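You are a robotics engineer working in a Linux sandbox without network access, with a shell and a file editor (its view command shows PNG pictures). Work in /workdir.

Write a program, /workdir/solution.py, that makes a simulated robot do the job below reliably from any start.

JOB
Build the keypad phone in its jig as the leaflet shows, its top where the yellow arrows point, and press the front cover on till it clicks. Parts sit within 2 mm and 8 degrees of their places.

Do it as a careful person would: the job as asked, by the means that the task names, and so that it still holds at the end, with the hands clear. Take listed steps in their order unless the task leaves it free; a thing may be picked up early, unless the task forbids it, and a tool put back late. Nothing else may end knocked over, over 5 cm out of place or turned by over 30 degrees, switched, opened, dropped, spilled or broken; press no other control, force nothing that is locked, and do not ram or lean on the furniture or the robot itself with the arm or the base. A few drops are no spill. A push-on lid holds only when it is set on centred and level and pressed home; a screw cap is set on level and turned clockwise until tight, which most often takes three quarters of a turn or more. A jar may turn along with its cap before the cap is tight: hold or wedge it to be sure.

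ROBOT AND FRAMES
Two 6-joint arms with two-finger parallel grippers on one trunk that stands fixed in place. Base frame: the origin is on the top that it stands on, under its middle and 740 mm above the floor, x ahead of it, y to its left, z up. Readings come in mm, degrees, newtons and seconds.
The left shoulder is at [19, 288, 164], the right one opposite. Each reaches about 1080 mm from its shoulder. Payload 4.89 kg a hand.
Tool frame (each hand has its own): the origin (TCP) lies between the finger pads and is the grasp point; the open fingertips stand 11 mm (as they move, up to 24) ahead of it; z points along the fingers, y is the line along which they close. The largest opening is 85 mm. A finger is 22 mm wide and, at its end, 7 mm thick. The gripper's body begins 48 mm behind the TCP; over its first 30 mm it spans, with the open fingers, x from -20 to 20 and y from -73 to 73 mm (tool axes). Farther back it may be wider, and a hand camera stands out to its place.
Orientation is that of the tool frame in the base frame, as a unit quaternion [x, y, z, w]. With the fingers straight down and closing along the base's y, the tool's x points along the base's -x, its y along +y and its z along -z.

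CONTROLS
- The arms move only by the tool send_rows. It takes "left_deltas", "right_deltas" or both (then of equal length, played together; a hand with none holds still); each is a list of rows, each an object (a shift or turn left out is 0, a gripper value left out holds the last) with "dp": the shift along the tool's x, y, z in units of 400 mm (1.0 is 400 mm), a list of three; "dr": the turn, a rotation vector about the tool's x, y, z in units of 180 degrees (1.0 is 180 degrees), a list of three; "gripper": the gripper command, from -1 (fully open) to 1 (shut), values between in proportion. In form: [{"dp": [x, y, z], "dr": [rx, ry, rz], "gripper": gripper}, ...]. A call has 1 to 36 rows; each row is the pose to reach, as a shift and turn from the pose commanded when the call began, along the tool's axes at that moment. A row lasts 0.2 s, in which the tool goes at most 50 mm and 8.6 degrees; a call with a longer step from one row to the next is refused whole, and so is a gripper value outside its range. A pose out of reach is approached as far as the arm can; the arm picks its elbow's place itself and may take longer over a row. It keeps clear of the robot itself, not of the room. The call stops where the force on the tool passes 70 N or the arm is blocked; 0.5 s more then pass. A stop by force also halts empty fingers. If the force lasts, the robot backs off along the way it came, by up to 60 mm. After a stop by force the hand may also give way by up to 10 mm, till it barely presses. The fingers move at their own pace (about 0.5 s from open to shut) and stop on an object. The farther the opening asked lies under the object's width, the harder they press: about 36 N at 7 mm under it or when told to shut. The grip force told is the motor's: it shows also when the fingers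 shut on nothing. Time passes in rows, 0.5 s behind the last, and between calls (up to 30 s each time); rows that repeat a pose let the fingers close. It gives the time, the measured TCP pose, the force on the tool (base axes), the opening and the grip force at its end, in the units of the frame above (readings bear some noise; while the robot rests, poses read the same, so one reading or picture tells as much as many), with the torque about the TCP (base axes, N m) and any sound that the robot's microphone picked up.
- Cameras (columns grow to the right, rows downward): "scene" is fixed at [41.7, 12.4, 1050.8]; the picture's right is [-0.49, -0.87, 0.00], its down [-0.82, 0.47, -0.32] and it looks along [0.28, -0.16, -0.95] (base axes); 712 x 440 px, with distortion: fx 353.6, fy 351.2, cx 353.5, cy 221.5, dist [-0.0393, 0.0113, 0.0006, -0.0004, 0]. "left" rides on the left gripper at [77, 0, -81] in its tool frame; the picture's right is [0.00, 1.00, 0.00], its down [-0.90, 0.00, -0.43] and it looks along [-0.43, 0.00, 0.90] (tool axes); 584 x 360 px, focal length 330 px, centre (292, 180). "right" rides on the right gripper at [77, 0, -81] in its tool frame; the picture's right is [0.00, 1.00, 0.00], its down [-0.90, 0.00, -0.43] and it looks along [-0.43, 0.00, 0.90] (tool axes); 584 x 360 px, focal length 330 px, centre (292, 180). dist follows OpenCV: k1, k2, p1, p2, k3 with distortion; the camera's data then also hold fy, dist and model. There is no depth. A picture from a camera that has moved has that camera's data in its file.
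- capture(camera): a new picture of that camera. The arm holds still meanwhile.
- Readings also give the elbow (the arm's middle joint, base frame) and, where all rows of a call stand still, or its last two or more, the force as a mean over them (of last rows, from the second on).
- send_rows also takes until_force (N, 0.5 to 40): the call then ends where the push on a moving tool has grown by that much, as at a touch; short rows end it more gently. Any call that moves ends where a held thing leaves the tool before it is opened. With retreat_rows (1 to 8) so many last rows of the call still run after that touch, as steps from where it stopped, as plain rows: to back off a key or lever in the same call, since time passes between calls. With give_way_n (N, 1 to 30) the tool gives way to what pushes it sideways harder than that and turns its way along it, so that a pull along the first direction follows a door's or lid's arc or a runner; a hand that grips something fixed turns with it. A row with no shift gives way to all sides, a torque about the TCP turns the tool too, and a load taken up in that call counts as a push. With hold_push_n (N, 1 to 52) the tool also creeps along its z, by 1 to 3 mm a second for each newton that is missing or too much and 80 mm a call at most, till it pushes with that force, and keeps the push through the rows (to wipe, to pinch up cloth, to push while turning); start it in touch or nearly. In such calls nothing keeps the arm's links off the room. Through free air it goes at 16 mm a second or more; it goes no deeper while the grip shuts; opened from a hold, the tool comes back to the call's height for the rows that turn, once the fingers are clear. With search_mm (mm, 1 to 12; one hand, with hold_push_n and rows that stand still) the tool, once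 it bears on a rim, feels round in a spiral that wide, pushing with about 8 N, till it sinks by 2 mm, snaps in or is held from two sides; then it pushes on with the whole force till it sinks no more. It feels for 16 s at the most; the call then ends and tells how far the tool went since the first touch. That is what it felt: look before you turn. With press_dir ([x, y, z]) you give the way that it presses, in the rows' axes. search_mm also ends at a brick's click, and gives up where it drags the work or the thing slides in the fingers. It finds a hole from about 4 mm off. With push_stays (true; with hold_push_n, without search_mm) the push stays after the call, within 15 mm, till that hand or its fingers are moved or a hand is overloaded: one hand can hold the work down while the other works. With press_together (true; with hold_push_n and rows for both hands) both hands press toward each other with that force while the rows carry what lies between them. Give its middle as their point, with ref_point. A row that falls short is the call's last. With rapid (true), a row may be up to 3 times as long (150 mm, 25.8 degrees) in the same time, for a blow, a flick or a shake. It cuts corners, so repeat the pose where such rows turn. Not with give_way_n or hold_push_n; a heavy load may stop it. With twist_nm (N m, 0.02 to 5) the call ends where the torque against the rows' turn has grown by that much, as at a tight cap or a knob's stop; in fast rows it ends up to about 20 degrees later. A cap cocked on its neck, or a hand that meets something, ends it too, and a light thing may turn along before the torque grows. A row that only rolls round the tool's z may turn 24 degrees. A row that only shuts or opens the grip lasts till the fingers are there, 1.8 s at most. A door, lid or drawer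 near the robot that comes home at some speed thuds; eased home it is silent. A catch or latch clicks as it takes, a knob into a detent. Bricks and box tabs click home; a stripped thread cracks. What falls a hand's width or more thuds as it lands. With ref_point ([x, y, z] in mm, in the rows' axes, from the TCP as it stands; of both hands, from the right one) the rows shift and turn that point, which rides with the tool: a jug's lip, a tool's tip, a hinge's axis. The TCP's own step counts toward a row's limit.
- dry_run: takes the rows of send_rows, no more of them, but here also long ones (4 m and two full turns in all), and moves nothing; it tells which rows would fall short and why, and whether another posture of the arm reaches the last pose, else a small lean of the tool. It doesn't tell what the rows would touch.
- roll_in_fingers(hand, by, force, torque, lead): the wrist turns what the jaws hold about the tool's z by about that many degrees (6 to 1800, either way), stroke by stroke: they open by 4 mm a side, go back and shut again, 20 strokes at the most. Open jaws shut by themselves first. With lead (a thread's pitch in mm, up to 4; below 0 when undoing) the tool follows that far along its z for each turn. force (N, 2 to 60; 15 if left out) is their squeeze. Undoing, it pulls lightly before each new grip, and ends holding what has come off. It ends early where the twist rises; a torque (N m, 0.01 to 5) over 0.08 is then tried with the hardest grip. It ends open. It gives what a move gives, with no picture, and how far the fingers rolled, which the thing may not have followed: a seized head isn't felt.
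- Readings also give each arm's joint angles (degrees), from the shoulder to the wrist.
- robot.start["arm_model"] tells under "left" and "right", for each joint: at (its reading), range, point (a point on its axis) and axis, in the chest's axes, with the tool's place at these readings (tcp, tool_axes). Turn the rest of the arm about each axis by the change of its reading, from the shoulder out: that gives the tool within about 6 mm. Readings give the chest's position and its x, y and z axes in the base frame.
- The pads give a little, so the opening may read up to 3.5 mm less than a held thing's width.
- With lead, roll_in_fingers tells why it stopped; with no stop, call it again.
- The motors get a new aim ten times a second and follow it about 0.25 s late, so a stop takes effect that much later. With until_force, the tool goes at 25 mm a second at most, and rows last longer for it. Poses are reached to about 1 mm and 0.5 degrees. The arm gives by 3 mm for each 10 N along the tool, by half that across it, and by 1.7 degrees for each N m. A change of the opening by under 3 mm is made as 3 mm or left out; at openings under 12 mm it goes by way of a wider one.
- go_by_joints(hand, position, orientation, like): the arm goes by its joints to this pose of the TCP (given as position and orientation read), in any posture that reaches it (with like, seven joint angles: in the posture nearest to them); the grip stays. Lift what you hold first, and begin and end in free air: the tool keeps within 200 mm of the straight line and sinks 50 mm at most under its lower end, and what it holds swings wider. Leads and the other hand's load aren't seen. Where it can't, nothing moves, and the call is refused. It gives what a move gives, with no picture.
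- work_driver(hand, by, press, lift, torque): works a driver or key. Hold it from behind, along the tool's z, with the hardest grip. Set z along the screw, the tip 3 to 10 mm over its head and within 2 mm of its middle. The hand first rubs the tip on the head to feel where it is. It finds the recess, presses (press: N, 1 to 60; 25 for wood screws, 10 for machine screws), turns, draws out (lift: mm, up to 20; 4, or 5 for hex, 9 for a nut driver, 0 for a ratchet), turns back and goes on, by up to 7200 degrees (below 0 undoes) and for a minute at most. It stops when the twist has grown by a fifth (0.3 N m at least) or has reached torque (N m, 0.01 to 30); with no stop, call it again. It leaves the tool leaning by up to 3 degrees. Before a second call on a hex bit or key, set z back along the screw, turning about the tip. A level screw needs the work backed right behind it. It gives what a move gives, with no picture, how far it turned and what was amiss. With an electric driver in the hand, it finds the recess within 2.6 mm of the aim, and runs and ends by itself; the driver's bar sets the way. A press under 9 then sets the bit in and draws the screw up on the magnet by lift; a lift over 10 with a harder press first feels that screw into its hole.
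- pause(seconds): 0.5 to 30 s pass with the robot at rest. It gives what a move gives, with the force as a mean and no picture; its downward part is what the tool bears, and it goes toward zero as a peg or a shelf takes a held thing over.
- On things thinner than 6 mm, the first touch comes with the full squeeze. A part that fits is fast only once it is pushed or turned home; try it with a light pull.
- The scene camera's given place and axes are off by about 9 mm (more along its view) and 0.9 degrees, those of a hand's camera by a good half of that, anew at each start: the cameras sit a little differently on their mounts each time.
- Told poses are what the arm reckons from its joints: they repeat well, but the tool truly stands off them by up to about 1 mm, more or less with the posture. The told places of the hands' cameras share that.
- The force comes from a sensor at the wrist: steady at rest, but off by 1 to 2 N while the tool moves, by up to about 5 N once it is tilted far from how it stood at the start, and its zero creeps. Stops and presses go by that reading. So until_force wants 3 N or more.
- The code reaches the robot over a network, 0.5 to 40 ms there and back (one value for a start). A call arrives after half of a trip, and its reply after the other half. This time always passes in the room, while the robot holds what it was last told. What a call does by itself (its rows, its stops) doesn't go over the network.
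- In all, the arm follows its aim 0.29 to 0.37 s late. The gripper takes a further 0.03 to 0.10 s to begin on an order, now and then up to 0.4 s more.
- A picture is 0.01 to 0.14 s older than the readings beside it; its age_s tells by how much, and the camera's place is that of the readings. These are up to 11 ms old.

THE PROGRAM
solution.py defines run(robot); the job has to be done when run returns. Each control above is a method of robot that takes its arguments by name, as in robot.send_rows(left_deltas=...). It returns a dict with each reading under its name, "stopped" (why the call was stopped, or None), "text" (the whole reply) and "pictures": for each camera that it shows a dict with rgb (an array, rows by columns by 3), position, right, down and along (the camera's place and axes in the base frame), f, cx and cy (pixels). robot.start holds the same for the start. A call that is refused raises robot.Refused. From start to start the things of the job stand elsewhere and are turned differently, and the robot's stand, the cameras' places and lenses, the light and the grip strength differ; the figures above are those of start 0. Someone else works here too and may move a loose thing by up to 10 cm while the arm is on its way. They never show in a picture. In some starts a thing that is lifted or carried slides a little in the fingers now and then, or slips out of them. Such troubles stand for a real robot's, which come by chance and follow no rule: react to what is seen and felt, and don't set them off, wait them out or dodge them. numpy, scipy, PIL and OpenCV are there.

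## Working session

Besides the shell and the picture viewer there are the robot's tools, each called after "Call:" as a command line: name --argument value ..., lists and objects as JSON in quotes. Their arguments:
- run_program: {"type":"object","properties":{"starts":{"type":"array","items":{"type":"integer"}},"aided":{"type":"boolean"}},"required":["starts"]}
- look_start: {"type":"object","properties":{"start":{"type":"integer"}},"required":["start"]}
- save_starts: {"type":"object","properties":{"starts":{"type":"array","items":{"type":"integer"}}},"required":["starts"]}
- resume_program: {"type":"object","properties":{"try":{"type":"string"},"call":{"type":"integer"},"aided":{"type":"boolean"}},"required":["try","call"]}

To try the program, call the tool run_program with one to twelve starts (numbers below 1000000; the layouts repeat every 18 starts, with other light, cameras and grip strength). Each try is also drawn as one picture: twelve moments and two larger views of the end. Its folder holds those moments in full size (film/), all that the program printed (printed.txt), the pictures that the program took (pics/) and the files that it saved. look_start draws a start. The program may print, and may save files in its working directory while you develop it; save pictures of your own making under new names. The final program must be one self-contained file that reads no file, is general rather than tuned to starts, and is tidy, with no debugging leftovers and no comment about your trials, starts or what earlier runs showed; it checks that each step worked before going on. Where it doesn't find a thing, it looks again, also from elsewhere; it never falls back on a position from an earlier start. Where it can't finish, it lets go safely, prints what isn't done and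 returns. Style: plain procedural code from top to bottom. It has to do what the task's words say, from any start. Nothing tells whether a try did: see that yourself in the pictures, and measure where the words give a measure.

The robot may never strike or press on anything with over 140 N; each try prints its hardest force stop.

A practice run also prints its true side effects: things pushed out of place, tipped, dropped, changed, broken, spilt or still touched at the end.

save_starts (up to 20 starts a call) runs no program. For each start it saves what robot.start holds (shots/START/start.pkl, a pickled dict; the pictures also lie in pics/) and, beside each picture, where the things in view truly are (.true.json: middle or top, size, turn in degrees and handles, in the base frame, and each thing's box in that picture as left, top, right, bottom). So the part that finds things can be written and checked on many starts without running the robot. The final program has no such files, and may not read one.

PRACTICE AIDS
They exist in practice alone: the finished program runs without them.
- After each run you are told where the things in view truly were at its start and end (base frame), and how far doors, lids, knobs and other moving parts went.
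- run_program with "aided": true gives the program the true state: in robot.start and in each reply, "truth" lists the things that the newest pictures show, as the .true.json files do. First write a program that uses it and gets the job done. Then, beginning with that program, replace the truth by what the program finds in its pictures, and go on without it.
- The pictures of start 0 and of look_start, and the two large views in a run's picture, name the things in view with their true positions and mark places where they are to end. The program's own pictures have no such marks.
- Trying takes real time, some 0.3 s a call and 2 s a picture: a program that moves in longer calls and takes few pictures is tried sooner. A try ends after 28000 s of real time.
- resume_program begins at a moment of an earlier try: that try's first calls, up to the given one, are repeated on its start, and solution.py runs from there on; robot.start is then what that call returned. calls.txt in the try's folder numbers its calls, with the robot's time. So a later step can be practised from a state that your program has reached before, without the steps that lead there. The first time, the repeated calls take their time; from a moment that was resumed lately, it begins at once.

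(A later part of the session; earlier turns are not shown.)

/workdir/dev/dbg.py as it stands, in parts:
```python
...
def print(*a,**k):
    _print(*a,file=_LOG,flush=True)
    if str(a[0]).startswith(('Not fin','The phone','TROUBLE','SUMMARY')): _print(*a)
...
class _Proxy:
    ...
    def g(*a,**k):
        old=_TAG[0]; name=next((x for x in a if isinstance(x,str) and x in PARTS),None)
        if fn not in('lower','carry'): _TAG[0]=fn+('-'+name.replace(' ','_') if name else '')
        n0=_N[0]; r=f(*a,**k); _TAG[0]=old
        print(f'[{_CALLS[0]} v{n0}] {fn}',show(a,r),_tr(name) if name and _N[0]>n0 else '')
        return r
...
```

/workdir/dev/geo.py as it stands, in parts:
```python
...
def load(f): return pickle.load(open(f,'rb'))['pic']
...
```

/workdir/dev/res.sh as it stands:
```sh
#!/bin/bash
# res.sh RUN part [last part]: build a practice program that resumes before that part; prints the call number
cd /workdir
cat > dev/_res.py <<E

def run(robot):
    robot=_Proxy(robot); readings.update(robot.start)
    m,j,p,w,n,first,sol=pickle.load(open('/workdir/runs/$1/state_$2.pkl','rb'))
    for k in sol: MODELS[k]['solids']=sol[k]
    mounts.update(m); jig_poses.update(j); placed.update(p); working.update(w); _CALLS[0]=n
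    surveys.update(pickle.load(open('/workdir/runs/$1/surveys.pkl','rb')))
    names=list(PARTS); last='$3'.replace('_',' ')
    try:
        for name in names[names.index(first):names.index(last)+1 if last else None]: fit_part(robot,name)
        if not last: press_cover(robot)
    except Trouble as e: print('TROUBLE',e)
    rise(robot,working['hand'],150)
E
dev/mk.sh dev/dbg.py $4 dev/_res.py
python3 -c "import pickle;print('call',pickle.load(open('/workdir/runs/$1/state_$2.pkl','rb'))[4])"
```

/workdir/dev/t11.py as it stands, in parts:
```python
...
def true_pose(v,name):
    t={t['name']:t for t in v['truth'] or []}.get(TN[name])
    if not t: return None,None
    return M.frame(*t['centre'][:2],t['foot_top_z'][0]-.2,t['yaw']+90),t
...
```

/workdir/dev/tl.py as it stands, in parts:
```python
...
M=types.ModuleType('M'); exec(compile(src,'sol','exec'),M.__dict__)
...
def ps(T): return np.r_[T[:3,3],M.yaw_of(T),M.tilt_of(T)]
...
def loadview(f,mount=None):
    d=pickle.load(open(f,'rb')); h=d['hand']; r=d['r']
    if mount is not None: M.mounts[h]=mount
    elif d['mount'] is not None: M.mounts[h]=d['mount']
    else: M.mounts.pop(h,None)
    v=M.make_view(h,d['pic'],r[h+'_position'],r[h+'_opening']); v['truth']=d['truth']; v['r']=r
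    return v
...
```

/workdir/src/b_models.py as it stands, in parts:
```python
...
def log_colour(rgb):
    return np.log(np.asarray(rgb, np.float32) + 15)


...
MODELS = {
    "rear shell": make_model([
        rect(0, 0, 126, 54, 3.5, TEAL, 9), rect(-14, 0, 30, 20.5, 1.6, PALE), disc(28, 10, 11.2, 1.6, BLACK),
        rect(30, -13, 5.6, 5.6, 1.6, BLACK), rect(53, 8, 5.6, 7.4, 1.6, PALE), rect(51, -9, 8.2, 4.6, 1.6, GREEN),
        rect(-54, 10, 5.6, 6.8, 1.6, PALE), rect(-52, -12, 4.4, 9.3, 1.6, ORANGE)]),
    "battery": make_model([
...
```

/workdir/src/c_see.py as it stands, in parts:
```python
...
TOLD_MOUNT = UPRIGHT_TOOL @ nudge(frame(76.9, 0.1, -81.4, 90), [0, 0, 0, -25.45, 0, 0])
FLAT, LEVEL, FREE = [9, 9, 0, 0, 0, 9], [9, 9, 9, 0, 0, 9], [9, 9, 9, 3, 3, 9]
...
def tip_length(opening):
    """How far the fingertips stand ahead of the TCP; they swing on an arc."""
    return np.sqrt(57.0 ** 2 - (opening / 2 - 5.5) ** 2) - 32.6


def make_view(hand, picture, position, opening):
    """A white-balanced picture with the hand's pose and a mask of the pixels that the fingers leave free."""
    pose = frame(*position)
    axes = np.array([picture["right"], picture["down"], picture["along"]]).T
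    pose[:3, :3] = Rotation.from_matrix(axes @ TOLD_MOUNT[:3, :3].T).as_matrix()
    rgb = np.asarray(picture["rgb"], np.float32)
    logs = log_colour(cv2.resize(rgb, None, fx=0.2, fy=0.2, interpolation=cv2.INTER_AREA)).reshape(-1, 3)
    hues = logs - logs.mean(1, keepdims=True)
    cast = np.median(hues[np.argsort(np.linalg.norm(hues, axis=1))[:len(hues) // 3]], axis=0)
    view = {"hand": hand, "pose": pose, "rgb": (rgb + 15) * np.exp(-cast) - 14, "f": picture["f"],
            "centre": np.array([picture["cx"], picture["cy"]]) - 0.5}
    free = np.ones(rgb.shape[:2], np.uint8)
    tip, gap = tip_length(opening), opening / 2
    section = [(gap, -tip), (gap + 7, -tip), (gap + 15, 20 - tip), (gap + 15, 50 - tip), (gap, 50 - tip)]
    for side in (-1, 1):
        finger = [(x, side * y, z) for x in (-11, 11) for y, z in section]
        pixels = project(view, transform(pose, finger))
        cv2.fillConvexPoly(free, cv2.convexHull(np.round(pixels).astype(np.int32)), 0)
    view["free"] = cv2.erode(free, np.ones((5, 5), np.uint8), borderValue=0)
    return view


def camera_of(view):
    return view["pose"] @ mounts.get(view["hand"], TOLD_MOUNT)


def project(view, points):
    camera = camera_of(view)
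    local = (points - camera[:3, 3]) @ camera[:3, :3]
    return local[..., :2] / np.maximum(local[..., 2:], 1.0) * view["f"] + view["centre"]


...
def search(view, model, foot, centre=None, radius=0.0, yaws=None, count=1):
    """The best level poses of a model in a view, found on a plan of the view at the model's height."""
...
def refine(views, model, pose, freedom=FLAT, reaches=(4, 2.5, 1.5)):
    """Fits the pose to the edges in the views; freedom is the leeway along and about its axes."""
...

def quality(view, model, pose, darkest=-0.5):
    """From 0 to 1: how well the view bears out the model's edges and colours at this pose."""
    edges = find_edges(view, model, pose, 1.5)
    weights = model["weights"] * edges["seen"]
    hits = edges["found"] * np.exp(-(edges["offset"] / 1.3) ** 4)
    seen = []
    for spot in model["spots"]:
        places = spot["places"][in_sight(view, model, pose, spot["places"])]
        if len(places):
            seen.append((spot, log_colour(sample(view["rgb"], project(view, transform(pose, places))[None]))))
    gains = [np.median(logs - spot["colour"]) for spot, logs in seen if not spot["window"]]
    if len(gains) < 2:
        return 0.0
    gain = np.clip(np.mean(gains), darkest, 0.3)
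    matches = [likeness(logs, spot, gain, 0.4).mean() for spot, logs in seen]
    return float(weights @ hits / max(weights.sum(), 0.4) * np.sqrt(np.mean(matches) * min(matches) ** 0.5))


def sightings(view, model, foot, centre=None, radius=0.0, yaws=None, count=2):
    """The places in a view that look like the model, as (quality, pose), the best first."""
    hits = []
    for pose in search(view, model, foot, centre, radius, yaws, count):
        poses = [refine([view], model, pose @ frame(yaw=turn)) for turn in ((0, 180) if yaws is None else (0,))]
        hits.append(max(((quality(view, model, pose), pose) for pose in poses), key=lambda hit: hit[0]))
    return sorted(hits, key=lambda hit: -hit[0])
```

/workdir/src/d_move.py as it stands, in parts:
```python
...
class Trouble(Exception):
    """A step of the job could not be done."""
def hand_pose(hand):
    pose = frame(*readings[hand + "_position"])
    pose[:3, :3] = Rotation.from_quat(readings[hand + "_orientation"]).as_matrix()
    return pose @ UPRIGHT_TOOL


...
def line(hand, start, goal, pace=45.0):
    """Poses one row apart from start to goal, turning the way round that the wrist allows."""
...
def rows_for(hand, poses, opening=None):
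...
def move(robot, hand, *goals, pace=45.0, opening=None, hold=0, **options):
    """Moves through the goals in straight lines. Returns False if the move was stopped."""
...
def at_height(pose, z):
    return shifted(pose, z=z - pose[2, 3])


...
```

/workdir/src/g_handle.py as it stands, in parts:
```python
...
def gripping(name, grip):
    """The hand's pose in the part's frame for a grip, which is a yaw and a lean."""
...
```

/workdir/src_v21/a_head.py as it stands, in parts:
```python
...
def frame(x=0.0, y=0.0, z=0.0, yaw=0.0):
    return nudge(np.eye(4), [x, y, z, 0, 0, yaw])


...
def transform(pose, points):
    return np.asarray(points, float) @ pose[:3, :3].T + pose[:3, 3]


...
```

View /workdir/pics/g1.png

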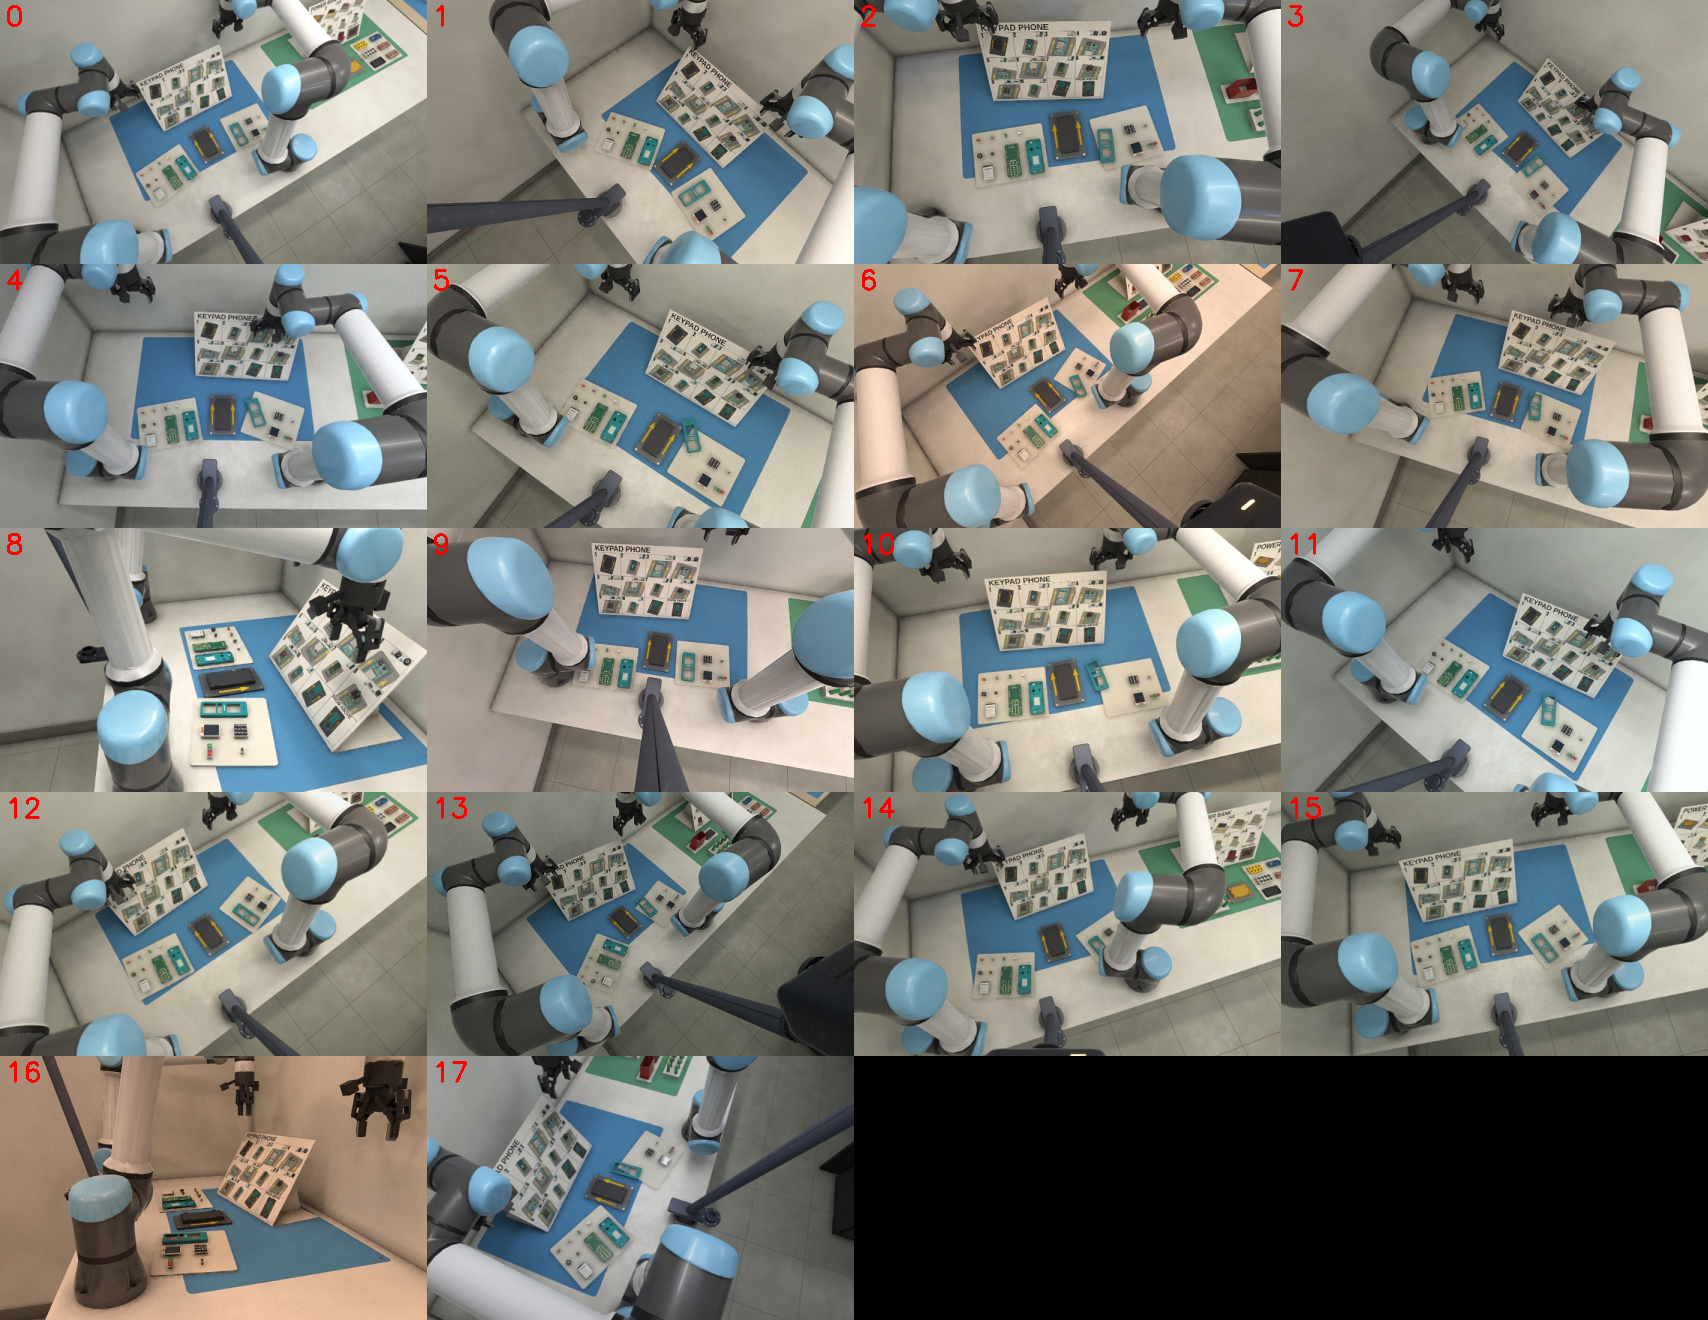

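```bash
cd /workdir/dev && sed -n '/----------- front cover/,$p' ../runs/023_start5/log.txt | cut -c1-220; python3 - <<'E'
from tl import *
for s in range(18):
    for t in __import__('json').load(open(f'../shots/{s}/pics/000_scene.true.json'))['things'] if isinstance(__import__('json').load(open(f'../shots/{s}/pics/000_scene.true.json')),dict) else __import__('json').load(open(f'../shots/{s}/pics/000_scene.true.json')):
        if t['name']=='front cover': print(s,t['centre'],t['yaw'],t['tilt'],t['foot_top_z'])
E
cat t18.py
```

```text
[919] ----------- front cover
[919 v162] look_at_support <-0.65 0.08 22.00 | 0.0 t0.0> 
[925 v162] examine front cover guess <346.18 -151.85 5.00 | 40.9 t0.0> -> None  TRUE [347.0, -152.0, 11.0] 40 t5 z[0.0, 21.0]
[932 v164] examine front cover guess <173.00 110.80 5.00 | 6.9 t0.0> -> None  TRUE [347.0, -152.0, 11.0] 40 t5 z[0.0, 21.0]
[942 v165] examine front cover guess <291.17 -154.20 5.00 | -40.6 t0.0> -> None  TRUE [347.0, -152.0, 11.0] 40 t5 z[0.0, 21.0]
[950 v167] examine front cover guess <227.63 120.83 5.00 | -177.8 t0.0> -> None  TRUE [347.0, -152.0, 11.0] 40 t5 z[0.0, 21.0]
[968 v168] survey ('right', 6) 
[990 v174] survey ('left', 6) 
[996 v180] examine front cover guess <347.09 -152.64 5.00 | 42.3 t0.0> -> None  TRUE [347.0, -152.0, 11.0] 40 t5 z[0.0, 21.0]
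[999 v182] examine front cover guess <291.43 -153.59 5.00 | -44.0 t0.0> -> None  TRUE [347.0, -152.0, 11.0] 40 t5 z[0.0, 21.0]
Not finished: the front cover was not found. Still to be fitted: ['front cover']
0 [285.0, -272.0, 10.0] -94.0 0 [5.0, 16.0]
1 [286.0, -187.0, 10.0] -99.0 0 [5.0, 16.0]
2 [261.0, -233.0, 10.0] 85.0 0 [5.0, 16.0]
3 [295.0, -112.0, 10.0] 79.0 0 [5.0, 16.0]
4 [282.0, -194.0, 10.0] -75.0 0 [5.0, 16.0]
5 [347.0, -152.0, 11.0] -50.0 5 [0.0, 21.0]
6 [253.0, -253.0, 10.0] -107.0 0 [5.0, 16.0]
7 [282.0, -187.0, 10.0] 100.0 0 [5.0, 16.0]
8 [272.0, -220.0, 10.0] -103.0 0 [5.0, 16.0]
9 [171.0, -136.0, 10.0] -87.0 0 [5.0, 16.0]
10 [326.0, -123.0, 9.0] 98.0 5 [0.0, 18.0]
11 [377.0, -167.0, 10.0] 118.0 0 [5.0, 16.0]
12 [298.0, -294.0, 10.0] -74.0 0 [5.0, 16.0]
13 [302.0, -249.0, 10.0] 86.0 0 [5.0, 16.0]
14 [227.0, -292.0, 10.0] -71.0 0 [5.0, 16.0]
15 [229.0, -217.0, 10.0] -66.0 0 [5.0, 16.0]
16 [245.0, -241.0, 10.0] -98.0 0 [5.0, 16.0]
17 [293.0, -117.0, 10.0] 91.0 5 [0.0, 19.0]
# examine offline: pairs of views -> error vs truth
from t11 import *
import sys
for name in [n.replace('_',' ') for n in sys.argv[2:]] or list(M.MODELS):
    model=M.MODELS[name]; out=[];Q=[]
    for run in sorted(glob.glob(sys.argv[1])):
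        for tag in('examine',):
            fs=sorted(glob.glob(f"{run}/v*_{tag}-{name.replace(' ','_')}.pkl"))
            for a,b in zip(fs,fs[1:]):
                if int(b.split('/v')[1][:3])!=int(a.split('/v')[1][:3])+1: continue
                vs=[loadview(a),loadview(b)]; g,t=true_pose(vs[0],name)
                if g is None or t['tilt']>0 or np.linalg.norm((vs[0]['pose']-vs[1]['pose'])[:3,3])<40: continue
                hs=[M.sightings(v,model,g[2,3],g[:3,3],25) for v in vs]
                if not all(hs): out.append('none'); continue
                p=M.refine(vs,model,hs[0][0][1],M.LEVEL,(6,4,2.5,1.5)); d=M.step_between(g,M.turned_like(name,p,M.yaw_of(g)))
                q=np.mean([M.quality(v,model,p) for v in vs]); Q.append([*d[[0,1,2,5]],q,min(h[0][0] for h in hs)])
    Q=np.array(Q); print(f'{name:17s}',len(Q),out,'mean',Q.mean(0),'sd',Q.std(0)[:4],'minq',Q.min(0)[4:],'maxyaw %.0f'%abs(Q[:,3]).max())
```

```bash
cd /workdir && python3 - <<'E'
p='src/c_see.py'; s=open(p).read()
a=s.index('def make_view'); b=s.index('def camera_of')
s=s[:a]+'''def make_view(hand, picture, position, opening):
    """A picture with the hand's pose and a mask of the pixels that the fingers leave free.
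    The fingers are grey, which gives the white balance."""
    pose = frame(*position)
    axes = np.array([picture["right"], picture["down"], picture["along"]]).T
    pose[:3, :3] = Rotation.from_matrix(axes @ TOLD_MOUNT[:3, :3].T).as_matrix()
    view = {"hand": hand, "pose": pose, "f": picture["f"], "centre": np.array([picture["cx"], picture["cy"]]) - 0.5}
    fingers = np.zeros(picture["rgb"].shape[:2], np.uint8)
    tip, gap = tip_length(opening), opening / 2
    section = [(gap, -tip), (gap + 7, -tip), (gap + 15, 20 - tip), (gap + 15, 50 - tip), (gap, 50 - tip)]
    for side in (-1, 1):
        pixels = project(view, transform(pose, [(x, side * y, z) for x in (-11, 11) for y, z in section]))
        cv2.fillConvexPoly(fingers, cv2.convexHull(np.round(pixels).astype(np.int32)), 1)
    view["free"] = cv2.erode(1 - fingers, np.ones((5, 5), np.uint8), borderValue=0)
    logs = log_colour(cv2.blur(picture["rgb"], (5, 5)))
    hues = logs - logs.mean(2, keepdims=True)
    cast = np.median(hues[cv2.erode(fingers, np.ones((25, 25), np.uint8), borderValue=0) > 0], axis=0)
    if WB[0] == 2:
        hues = hues[::5, ::5].reshape(-1, 3)
        cast = np.median(hues[np.argsort(np.linalg.norm(hues - cast, axis=1))[:len(hues) // 3]], axis=0)
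    if WB[0] == 3:
        cast = cast + np.float32([0.025, 0, -0.025])
    view["rgb"] = (picture["rgb"].astype(np.float32) + 15) * np.exp(-cast) - 14
    return view


WB = [2]
'''+s[b:]
open(p,'w').write(s)
E
cd dev; cat t11.py | head -30; cat > t21.py <<'E'
from t11 import true_pose
from tl import *
from multiprocessing import Pool
def job(a):
    name,f=a; out=[]
    for w in (1,2,3):
        M.WB[0]=w; v=loadview(f); g,t=true_pose(v,name)
        if g is None or t['tilt']>0: return None
        if w==1:
            h=M.sightings(v,M.MODELS[name],g[2,3],g[:3,3],10)
            if not h: return None
            p=h[0][1]
        out.append(M.quality(v,M.MODELS[name],p))
    return out
with Pool() as P:
  for name in M.MODELS:
    fs=sorted(glob.glob(f"../runs/02[23]*/v*_examine-{name.replace(' ','_')}.pkl"))
    Q=np.array([q for q in P.map(job,[(name,f) for f in fs]) if q]); print(f'{name:17s}',len(Q),Q.mean(0),np.percentile(Q,5,axis=0),Q.min(0))
E
nproc
```

```text
# average rectified views of a part: t11.py out part z scale pattern...
from tl import *
import re
def true_pose(v,name):
    t={t['name']:t for t in v['truth'] or []}.get(TN[name])
    if not t: return None,None
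    return M.frame(*t['centre'][:2],t['foot_top_z'][0]-.2,t['yaw']+90),t
def rect_img(v,pose,z,x0,x1,y0,y1,sc):
    xs=np.arange(x1,x0,-1/sc); ys=np.arange(y1,y0,-1/sc)
    Y,X=np.meshgrid(ys,xs)
    P=np.dstack([X,Y,np.full(X.shape,z)])
    px=M.project(v,P@pose[:3,:3].T+pose[:3,3])
    return M.sample(v['rgb'],px,cv2.INTER_CUBIC),M.sample(v['free'],px,cv2.INTER_NEAREST).astype(np.float32)
def average(files,name,z,box,sc,minq=0.6):
    acc=0;w=0;n=0
    for f in files:
        v=loadview(f); g,t=true_pose(v,name)
        if g is None or t['tilt']>1: continue
        p=M.refine([v],M.MODELS[name],g)
        if M.quality(v,M.MODELS[name],p)<minq: continue
        im,fr=rect_img(v,p,z,*box,sc)
        im=im/np.median(im[fr>0])*100
        acc=acc+im*fr[...,None]; w=w+fr[...,None]; n+=1
    print(name,n,'views')
    return acc/np.maximum(w,1e-6)
def ticks(im,box,sc,step=5):
    im=np.clip(im,0,255).astype(np.uint8)[:,:,::-1].copy()
    x0,x1,y0,y1=box
    for x in range(int(np.ceil(x0)),int(x1)+1):
        r=int(round((x1-x)*sc)); cv2.line(im,(0,r),(9 if x%step==0 else 4,r),(0,255,255),1)
2
```

```bash
cd /workdir/dev; export OMP_NUM_THREADS=1; time python3 t21.py
```

```text
rear shell        40 [0.82 0.82 0.83] [0.77 0.77 0.77] [0.76 0.77 0.76]
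battery           42 [0.85 0.88 0.89] [0.75 0.81 0.82] [0.7 0.8 0.8]
loudspeaker       38 [0.82 0.91 0.9 ] [0.61 0.81 0.76] [0.6  0.8  0.74]
camera            50 [0.73 0.78 0.79] [0.59 0.64 0.67] [0.56 0.62 0.61]
torch             40 [0.83 0.87 0.88] [0.72 0.76 0.75] [0.7  0.71 0.71]
headphone socket  34 [0.84 0.88 0.88] [0.73 0.77 0.78] [0.71 0.76 0.77]
charging socket   28 [0.85 0.88 0.89] [0.76 0.81 0.82] [0.73 0.77 0.78]
motor             30 [0.85 0.91 0.92] [0.76 0.82 0.85] [0.72 0.8  0.81]
main board        28 [0.8 0.8 0.8] [0.75 0.75 0.76] [0.74 0.74 0.75]
display           36 [0.66 0.71 0.72] [0.59 0.62 0.62] [0.55 0.6  0.61]
earpiece          42 [0.68 0.77 0.77] [0.5  0.63 0.62] [0.47 0.61 0.57]
call key strip    36 [0.77 0.77 0.78] [0.67 0.68 0.7 ] [0.63 0.63 0.65]
keypad            28 [0.7  0.71 0.73] [0.57 0.58 0.6 ] [0.5  0.51 0.52]
front cover       22 [0.82 0.82 0.82] [0.59 0.59 0.59] [0.46 0.46 0.45]
real	0m18.759s
user	0m33.979s
sys	0m0.358s
```

```bash
cd /workdir; grep -h -A3 '      offset' runs/023_start{4,5,8}/log.txt | grep -v '^--' | cut -c1-150 | awk '{$1=$1};1' | grep -v 'press_home' | head -90
```

```text
offset rear shell -0.2 1.9
[134 v35] lower err [0.24 0.57 3.45] yaw -0.31 F [0.0, -0.4, 1.7]
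[139 v35] feel_top rear shell 3.05 F [0.0, -0.4, 1.3] TRUE [272.0, -48.0, 29.0] -1 t3 z[22.0, 36.0]
[144 v35] feel_top rear shell 1.25 F [0.0, -0.3, 1.1] TRUE [272.0, -45.0, 29.0] 0 t3 z[22.0, 36.0]
offset battery 1.1 1.7
[224 v48] lower err [-0.41 -0.01 2.62] yaw -0.02 F [-0.3, -0.4, 2.3]
[229 v48] feel_top battery 2.02 F [-0.1, 0.0, 1.8] TRUE [258.0, -49.0, 27.0] -1 t4 z[23.0, 31.0]
[234 v48] feel_top battery 0.22 F [-0.4, 0.1, 1.9] TRUE [258.0, -50.0, 26.0] 0 t0 z[23.0, 29.0]
offset loudspeaker 1.3 -1.8
[268 v56] lower err [-0.1 0.51 1.37] yaw -0.43 F [-0.3, -0.1, 1.5]
[273 v56] feel_top loudspeaker 0.17 F [-0.4, 0.2, 1.5] TRUE [300.0, -40.0, 26.0] 2 t0 z[23.0, 29.0]
offset camera -1.4 0.7
[309 v64] lower err [ 0.17 -0.21 2.17] yaw -0.18 F [-0.1, -0.3, 1.8]
[314 v64] feel_top camera 1.77 F [0.4, -0.4, 1.8] TRUE [301.0, -62.0, 27.0] -3 t12 z[23.0, 31.0]
[319 v64] feel_top camera 1.77 F [0.3, 0.1, 1.6] TRUE [299.0, -64.0, 27.0] -2 t16 z[23.0, 31.0]
offset rear shell 2.0 0.9
[140 v36] lower err [-0.56 0.32 2.25] yaw 0.15 F [-0.1, 0.0, 0.9]
[145 v36] feel_top rear shell 0.05 F [0.6, 0.2, 0.8] TRUE [272.0, -50.0, 28.0] 0 t0 z[22.0, 33.0]
offset battery 1.4 -1.6
[183 v44] lower err [ 0.23 -0.2 2.72] yaw 0.09 F [-0.1, 0.1, 1.1]
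[188 v44] feel_top battery 2.12 F [0.2, -0.1, 1.4] TRUE [259.0, -50.0, 27.0] -2 t2 z[23.0, 31.0]
[193 v44] feel_top battery 0.12 F [-0.2, 0.8, 0.4] TRUE [258.0, -50.0, 26.0] 0 t0 z[23.0, 29.0]
offset loudspeaker 1.2 1.7
[232 v52] lower err [-0.34 0.06 1.87] yaw 0.17 F [0.6, -0.2, 2.0]
[237 v52] feel_top loudspeaker -0.23 F [0.4, 0.3, 0.8] TRUE [300.0, -40.0, 26.0] -3 t0 z[23.0, 29.0]
offset camera -0.2 -2.2
[278 v60] lower err [-0.39 0.56 1.87] yaw 0.18 F [-0.3, -0.4, 0.7]
[283 v60] feel_top camera 2.07 F [0.2, -0.2, 0.4] TRUE [302.0, -64.0, 27.0] -1 t13 z[23.0, 31.0]
[288 v60] feel_top camera -0.23 F [0.0, 0.6, 1.0] TRUE [302.0, -63.0, 26.0] 0 t0 z[23.0, 29.0]
offset torch 1.3 0.9
[326 v68] lower err [-0.24 0.27 2.27] yaw -0.38 F [0.1, 0.0, 1.5]
[331 v68] feel_top torch -0.13 F [0.3, -0.1, 0.0] TRUE [325.0, -42.0, 26.0] 0 t0 z[23.0, 29.0]
offset headphone socket -2.2 -0.0
[372 v76] lower err [ 0.19 -0.42 2.37] yaw -0.23 F [-0.5, -0.1, 0.8]
[377 v76] feel_top headphone socket -0.23 F [-0.4, -0.4, 0.7] TRUE [323.0, -59.0, 26.0] -1 t0 z[23.0, 29.0]
offset charging socket -0.2 1.6
[412 v84] lower err [0.25 0.34 2.37] yaw -0.15 F [0.3, -0.1, 0.4]
[417 v84] feel_top charging socket 1.77 F [0.0, 0.1, 1.0] TRUE [217.0, -39.0, 27.0] 0 t11 z[23.0, 31.0]
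[422 v84] feel_top charging socket -0.23 F [0.1, 0.1, 0.4] TRUE [218.0, -40.0, 26.0] -1 t0 z[23.0, 29.0]
offset motor 1.2 1.4
[456 v92] lower err [0.18 0.3 2.27] yaw 0.14 F [-0.4, 0.2, 0.8]
[461 v92] feel_top motor 1.77 F [-0.8, -0.2, 0.1] TRUE [220.0, -61.0, 27.0] -3 t8 z[23.0, 31.0]
[466 v92] feel_top motor -0.13 F [0.3, 0.0, 0.5] TRUE [220.0, -62.0, 26.0] 0 t0 z[23.0, 29.0]
offset main board 0.1 -1.7
[508 v100] lower err [-0.08 0.33 3.31] yaw -0.12 F [-0.2, 0.9, -0.6]
[513 v100] feel_top main board -0.49 F [0.1, 0.0, 0.9] TRUE [271.0, -50.0, 31.0] 0 t0 z[29.0, 32.0]
offset display 0.6 1.9
[556 v108] lower err [ 1.11 -0.56 1.3 ] yaw -0.29 F [0.1, 0.9, 9.3]
[561 v108] feel_top display 1.50 F [0.1, 0.1, 1.4] TRUE [297.0, -49.0, 34.0] 0 t0 z[32.0, 36.0]
[566 v108] feel_top display -0.40 F [0.1, 1.1, 0.8] TRUE [295.0, -50.0, 32.0] 0 t0 z[30.0, 34.0]
offset earpiece 0.9 2.0
[605 v116] lower err [ 0.71 -0.5 0.87] yaw -0.10 F [-1.0, 1.8, 9.9]
[610 v116] feel_top earpiece 0.77 F [0.5, 0.4, 1.4] TRUE [326.0, -49.0, 33.0] -4 t6 z[30.0, 35.0]
[615 v116] feel_top earpiece 0.47 F [0.4, 0.4, 1.1] TRUE [325.0, -48.0, 33.0] -3 t6 z[30.0, 36.0]
offset call key strip 0.3 -2.1
[741 v138] lower err [ 0.35 -0.26 1.79] yaw -0.10 F [0.1, 0.5, 1.0]
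[746 v138] feel_top call key strip 1.39 F [0.8, 0.3, 0.3] TRUE [261.0, -52.0, 34.0] 0 t2 z[30.0, 38.0]
[751 v138] feel_top call key strip 1.09 F [0.3, 0.5, 0.3] TRUE [261.0, -52.0, 34.0] 0 t2 z[30.0, 38.0]
offset keypad 1.4 -1.0
[836 v152] lower err [-0.07 0.36 1.89] yaw -0.05 F [0.4, 0.4, 0.7]
[841 v152] feel_top keypad 1.29 F [0.3, 0.5, 0.8] TRUE [236.0, -51.0, 34.0] 0 t2 z[30.0, 38.0]
[846 v152] feel_top keypad 1.09 F [0.6, 0.2, 0.4] TRUE [236.0, -49.0, 34.0] 0 t3 z[30.0, 38.0]
offset rear shell 1.7 -1.0
[134 v36] lower err [ 0.55 -0.28 3.45] yaw -0.36 F [0.0, -0.1, 0.9]
[139 v36] feel_top rear shell 0.25 F [0.2, -1.0, 1.4] TRUE [322.0, -100.0, 28.0] 0 t0 z[22.0, 33.0]
offset battery 1.4 0.0
[173 v44] lower err [ 0.36 -0.04 2.32] yaw -0.14 F [0.1, -0.1, 1.2]
[178 v44] feel_top battery 2.02 F [-0.1, -0.4, 0.1] TRUE [310.0, -100.0, 27.0] 0 t2 z[23.0, 31.0]
[183 v44] feel_top battery 0.12 F [0.0, -0.2, 0.8] TRUE [308.0, -100.0, 26.0] 0 t0 z[23.0, 29.0]
offset loudspeaker -0.8 1.3
[224 v52] lower err [0.61 0.69 2.27] yaw -0.33 F [-0.5, -0.4, 0.8]
[229 v52] feel_top loudspeaker 1.07 F [0.0, 0.2, 0.8] TRUE [350.0, -88.0, 27.0] 7 t8 z[23.0, 31.0]
[234 v52] feel_top loudspeaker 1.27 F [0.1, -0.3, 0.8] TRUE [350.0, -86.0, 27.0] 8 t8 z[23.0, 31.0]
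offset camera 1.1 -1.6
[292 v62] lower err [0.41 0.52 2.27] yaw 0.07 F [0.4, 0.1, 1.0]
[297 v62] feel_top camera 1.57 F [-0.2, 0.1, 1.5] TRUE [353.0, -113.0, 27.0] -5 t12 z[23.0, 31.0]
[302 v62] feel_top camera 1.17 F [0.2, 0.0, 1.4] TRUE [355.0, -114.0, 27.0] -4 t15 z[23.0, 31.0]
offset torch -1.5 1.7
[432 v84] lower err [ 0.58 -0. 2.77] yaw 0.20 F [-0.2, 0.2, 1.3]
[437 v84] feel_top torch 2.17 F [0.1, 0.0, 1.0] TRUE [374.0, -90.0, 28.0] 0 t0 z[25.0, 31.0]
[442 v84] feel_top torch 0.07 F [-0.1, 0.2, 0.7] TRUE [375.0, -92.0, 26.0] 0 t0 z[23.0, 29.0]
offset headphone socket -0.2 -1.7
[480 v92] lower err [-0.66 -0.13 2.07] yaw -0.25 F [0.6, -0.1, 0.8]
[486 v92] feel_top headphone socket 1.97 F [0.5, -0.1, 0.6] TRUE [372.0, -111.0, 27.0] -1 t17 z[23.0, 31.0]
[491 v92] feel_top headphone socket 1.77 F [-0.1, 0.1, 0.7] TRUE [373.0, -111.0, 27.0] -1 t18 z[23.0, 31.0]
```

```bash
cd /workdir && python3 - <<'E'
p='src/c_see.py'; s=open(p).read()
a=s.index('    if WB[0] == 2'); b=s.index('    view["rgb"] = (pic')
s=s[:a]+'''    cast = np.median(hues[np.linalg.norm(hues - cast, axis=2) < 0.1], axis=0)
'''+s[b:]
s=s.replace("WB = [2]\n","")
s=s.replace('''def quality(view, model, pose, darkest=-0.5):''','def quality(view, model, pose):').replace("np.mean(gains), darkest, 0.3","np.mean(gains), -0.5, 0.3")
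s=s.replace('''    hits = []
    for pose in search(view, model, foot, centre, radius, yaws, count):
        poses = [refine([view], model, pose @ frame(yaw=turn)) for turn in ((0, 180) if yaws is None else (0,))]
''','''    hits, size = [], model["size"].max()
    freedom, reaches = (FREE, (7, 5, 3, 1.5)) if size > 100 else (LEVEL if size > 30 else FLAT, (4, 2.5, 1.5))
    for pose in search(view, model, foot, centre, radius, yaws, count):
        turns = (0, 180) if yaws is None else (0,)
        poses = [refine([view], model, pose @ frame(yaw=turn), freedom, reaches) for turn in turns]
''')
open(p,'w').write(s)
E
cd dev; python3 - <<'E'
from t11 import true_pose
from tl import *
for s in (2,7):
  for f in sorted(glob.glob(f'../runs/023_start{s}/v*.pkl')):
    v=loadview(f); print(f[-9:],[(round(q,2),ps(p)) for q,p in M.sightings(v,M.JIG,0)])
for f in sorted(glob.glob('../runs/023_start5/v*examine-front*')+glob.glob('../runs/022_start17/v*examine-front*')):
    v=loadview(f); g,t=true_pose(v,'front cover')
    if t: print(f[-40:],t['centre'],t['tilt'],[(round(q,2),ps(p)) for q,p in M.sightings(v,M.MODELS['front cover'],5,g[:3,3],25)][:1])
E
cat > /workdir/dev/p9.py <<'E'

def fit_part(robot,name):
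    hand='right'
    move(robot,hand,at_height(hand_pose(hand),90),frame(150,220,90))
    for nm,(x,y) in (('loudspeaker',(120,318)),('motor',(180,321)),('camera',(122,273))):
      for yaw in range(0,360,30):
        out=[]
        for lean in (0,15,30,45,-15,-30,-45):
            goal=frame(x,y,13)@gripping(nm,(yaw,lean))
            poses=[hand_pose(hand)]
            for g in (at_height(goal,80),goal): poses+=line(hand,poses[-1],g)[::-6][::-1]
            r=robot.dry_run(**{hand+'_deltas':rows_for(hand,poses[1:])})
            k=[a for a in r if 'short' in a]
            out.append('ok' if not k else 'X')
            if k and yaw in(0,90) and lean in(0,30) and nm=='loudspeaker': print(r['text'][:500])
        print(nm,yaw,out)
    raise Trouble('probe')
E
cd /workdir; dev/res.sh 023_start9 loudspeaker loudspeaker dev/p9.py; tail -5 runs/023_start9/log.txt | cut -c1-200
```

```text
v000_.pkl [(0.74, array([322.18, -97.33,  12.31,   0.27,   0.74])), (0.3, array([ 242.04, -423.26,    1.79, -104.71,    4.94]))]
v001_.pkl [(0.69, array([321.92, -97.94,  11.3 ,   0.2 ,   0.49])), (0.17, array([ 566.79, -176.6 ,  -13.81,  167.9 ,    1.85]))]
v002_.pkl [(0.79, array([321.28, -97.66,  11.6 ,   0.29,   0.61])), (0.3, array([592.32,  61.12,  -0.55, 126.53,   2.24]))]
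v000_.pkl [(0.72, array([272.11, -55.89,   3.57,  -0.46,   0.06])), (0.24, array([ 176.36, -359.06,   20.05, -116.52,    3.43]))]
v001_.pkl [(0.75, array([272.21, -55.1 ,   3.55,  -0.4 ,   0.12])), (0.11, array([ 535.76, -215.43,   -8.27, -124.91,    5.36]))]
v002_.pkl [(0.6, array([271.  , -55.81,   3.68,  -0.49,   0.12])), (0.29, array([ 502.09, -115.52,   -2.5 , -119.  ,    2.83]))]
v003_.pkl [(0.73, array([273.29, -55.47,   3.74,  -0.46,   0.1 ])), (0.13, array([ 496.55, -425.67,   -4.78,   59.97,    1.38]))]
022_start17/v140_examine-front_cover.pkl [293.0, -117.0, 10.0] 5 [(0.76, array([ 292.71, -118.08,    4.31, -178.69,    4.8 ]))]
022_start17/v141_examine-front_cover.pkl [293.0, -117.0, 10.0] 5 []
022_start17/v142_examine-front_cover.pkl [293.0, -117.0, 10.0] 5 []
022_start17/v143_examine-front_cover.pkl [293.0, -117.0, 10.0] 5 [(0.38, array([ 298.06, -152.56,   13.21,  -28.83,    1.77]))]
022_start17/v150_examine-front_cover.pkl [293.0, -117.0, 10.0] 5 [(0.73, array([ 293.02, -118.3 ,    4.55, -178.73,    4.94]))]
022_start17/v151_examine-front_cover.pkl [293.0, -117.0, 10.0] 5 [(0.84, array([ 293.15, -117.95,    4.45, -178.59,    5.3 ]))]
022_start17/v155_examine-front_cover.pkl [322.0, 0.0, 32.0] 0 [(0.39, array([345.94,  -2.33,   5.28,   1.42,   1.71]))]
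022_start17/v156_examine-front_cover.pkl [322.0, 0.0, 32.0] 0 [(0.41, array([298.05, -25.8 ,   5.27,  85.51,   1.14]))]
/023_start5/v162_examine-front_cover.pkl [347.0, -152.0, 11.0] 5 [(0.7, array([ 341.62, -154.9 ,    9.57,   40.3 ,    1.52]))]
/023_start5/v163_examine-front_cover.pkl [347.0, -152.0, 11.0] 5 [(0.56, array([ 341.72, -155.59,    7.98,   40.43,    1.4 ]))]
/023_start5/v164_examine-front_cover.pkl [347.0, -152.0, 11.0] 5 []
/023_start5/v165_examine-front_cover.pkl [347.0, -152.0, 11.0] 5 [(0.86, array([ 347.09, -152.09,    5.51,   39.95,    4.63]))]
/023_start5/v166_examine-front_cover.pkl [347.0, -152.0, 11.0] 5 [(0.74, array([ 337.06, -153.27,   12.53,   40.77,    2.76]))]
/023_start5/v167_examine-front_cover.pkl [347.0, -152.0, 11.0] 5 []
/023_start5/v180_examine-front_cover.pkl [347.0, -152.0, 11.0] 5 [(0.6, array([ 342.12, -155.14,    8.89,   40.11,    1.58]))]
/023_start5/v181_examine-front_cover.pkl [347.0, -152.0, 11.0] 5 [(0.55, array([ 341.62, -155.71,    8.4 ,   40.3 ,    1.69]))]
/023_start5/v182_examine-front_cover.pkl [347.0, -152.0, 11.0] 5 [(0.85, array([ 347.1 , -151.9 ,    5.62,   39.9 ,    4.67]))]
1077 solution.py
call 269
      ! call 281 {'head pan, tilt': '[9.3, 71.7]'} ([170.5 286.   67.7]) [[0.0, 0.1, -0.4]]
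      ! call 286 {'head pan, tilt': '[9.3, 71.7]'} ([155.1 319.1  68.3]) [[0.4, 0.4, -0.2]]
[287 v54] examine loudspeaker guess <119.67 317.98 13.00 | 2.6 t0.0> -> <119.36 318.10 12.86 | 2.7 t0.0>  TRUE [120.0, 318.0, 16.0] 3 t0 z[13.0, 18.0]
Not finished: the loudspeaker is out of reach. Still to be fitted: ['loudspeaker', 'camera', 'torch', 'headphone socket', 'charging socket', 'motor', 'main board', 'display', 'earpiece', 'call key str
      ! call 308 {'head pan, tilt': '[9.3, 71.7]'} ([154.8 318.6 150.1]) [[0.0, 0.6, -0.3]]
```

Call:
resume_program --try "runs/023_start9" --call 269 --aided true

```text
start 9: the program ran to its end; ended at 326 s after 254 calls; force stops 0; side effects: none; picture: runs/024_start9/film.png
truly, at the start (base frame, mm): rear shell middle [95.0, 121.0, 19.0], turned -87.0 degrees; flat battery middle [56.0, 290.0, 16.0], turned -87.0 degrees; main board middle [91.0, 201.0, 14.0], turned -87.0 degrees; display middle [141.0, -218.0, 15.0], turned -87.0 degrees; call key strip middle [145.0, -279.0, 16.0], turned -87.0 degrees; number keypad middle [216.0, -213.0, 16.0], turned -87.0 degrees; front cover middle [171.0, -136.0, 10.0], turned -87.0 degrees; leaflet middle [479.0, 104.0, 133.0], turned -84.0 degrees
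truly, at the end (base frame, mm): rear shell middle [222.0, 0.0, 28.0], turned -90.0 degrees; flat battery middle [208.0, -1.0, 26.0], turned -90.0 degrees; round loudspeaker middle [120.0, 318.0, 16.0], turned -87.0 degrees; square camera middle [122.0, 273.0, 16.0], turned -87.0 degrees; torch lamp middle [187.0, 171.0, 16.0], turned -87.0 degrees; headphone socket middle [185.0, 221.0, 16.0], turned -87.0 degrees; charging socket middle [182.0, 271.0, 16.0], turned -87.0 degrees; vibration motor middle [180.0, 321.0, 16.0], turned -87.0 degrees; main board middle [91.0, 201.0, 14.0], turned -87.0 degrees; display middle [141.0, -218.0, 15.0], turned -87.0 degrees; call key strip middle [145.0, -279.0, 16.0], turned -87.0 degrees; number keypad middle [216.0, -213.0, 16.0], turned -87.0 degrees; front cover middle [171.0, -136.0, 10.0], turned -87.0 degrees; parts board middle [115.0, 213.0, 7.0], turned -87.0 degrees; leaflet middle [479.0, 104.0, 133.0], turned -84.0 degrees; parts board middle [195.0, -196.0, 7.0], turned -87.0 degrees
TROUBLE probe
```

```bash
cd /workdir; grep -v 'head pan' $(ls -d runs/024*)/log.txt | cut -c1-500
```

```text
right hand would fall short: row 1, 2 (row 1: the arm would meet the robot's body; short by 35.0 mm and 0.0 degrees; no clear posture reaches the last pose from here)
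right hand would fall short: row 1, 2 (row 1: the arm would meet the robot's body; short by 31.0 mm and 10.0 degrees; no clear posture reaches the last pose from here)
loudspeaker 0 ['X', 'X', 'X', 'X', 'X', 'X', 'X']
loudspeaker 30 ['X', 'X', 'X', 'X', 'X', 'X', 'X']
loudspeaker 60 ['X', 'X', 'X', 'X', 'X', 'X', 'X']
right hand would fall short: row 2, 3 (row 2: the arm would meet the other arm; short by 11.0 mm and 9.0 degrees; no clear posture reaches the last pose from here; it does with the tool turned by [21.0, 21.0, 0.0] degrees about the base axes)
right hand would fall short: row 2, 3, 4 (row 2: the arm would meet the other arm; short by 6.0 mm and 6.0 degrees; no clear posture reaches the last pose from here)
loudspeaker 90 ['X', 'X', 'X', 'X', 'X', 'ok', 'ok']
loudspeaker 120 ['X', 'X', 'X', 'X', 'ok', 'ok', 'ok']
loudspeaker 150 ['X', 'X', 'X', 'X', 'X', 'X', 'X']
loudspeaker 180 ['X', 'X', 'X', 'X', 'X', 'X', 'X']
loudspeaker 210 ['X', 'X', 'X', 'X', 'X', 'X', 'X']
loudspeaker 240 ['X', 'X', 'X', 'X', 'X', 'X', 'X']
loudspeaker 270 ['X', 'X', 'X', 'ok', 'X', 'X', 'X']
loudspeaker 300 ['X', 'X', 'ok', 'ok', 'X', 'X', 'X']
loudspeaker 330 ['X', 'X', 'X', 'X', 'X', 'X', 'X']
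motor 0 ['ok', 'ok', 'ok', 'ok', 'ok', 'X', 'X']
motor 30 ['X', 'ok', 'ok', 'ok', 'X', 'X', 'X']
motor 60 ['X', 'X', 'X', 'X', 'X', 'X', 'X']
motor 90 ['X', 'X', 'X', 'X', 'ok', 'ok', 'ok']
motor 120 ['ok', 'X', 'X', 'X', 'ok', 'ok', 'ok']
motor 150 ['ok', 'X', 'X', 'X', 'ok', 'ok', 'ok']
motor 180 ['ok', 'ok', 'X', 'X', 'ok', 'ok', 'ok']
motor 210 ['X', 'X', 'X', 'X', 'ok', 'ok', 'ok']
motor 240 ['X', 'X', 'X', 'X', 'X', 'X', 'X']
motor 270 ['X', 'ok', 'ok', 'ok', 'X', 'X', 'X']
motor 300 ['X', 'ok', 'ok', 'ok', 'X', 'X', 'X']
motor 330 ['X', 'ok', 'ok', 'ok', 'X', 'X', 'X']
camera 0 ['X', 'X', 'ok', 'ok', 'X', 'X', 'X']
camera 30 ['X', 'X', 'X', 'X', 'X', 'ok', 'ok']
camera 60 ['ok', 'ok', 'X', 'X', 'ok', 'ok', 'X']
camera 90 ['ok', 'ok', 'X', 'X', 'ok', 'ok', 'ok']
camera 120 ['ok', 'X', 'X', 'X', 'ok', 'ok', 'ok']
camera 150 ['ok', 'ok', 'X', 'X', 'ok', 'ok', 'ok']
camera 180 ['X', 'X', 'X', 'X', 'X', 'ok', 'ok']
camera 210 ['X', 'X', 'ok', 'X', 'X', 'X', 'X']
camera 240 ['ok', 'ok', 'ok', 'X', 'ok', 'X', 'X']
camera 270 ['X', 'ok', 'ok', 'ok', 'X', 'X', 'X']
camera 300 ['X', 'ok', 'ok', 'ok', 'X', 'X', 'X']
camera 330 ['ok', 'ok', 'ok', 'ok', 'ok', 'X', 'X']
TROUBLE probe
```

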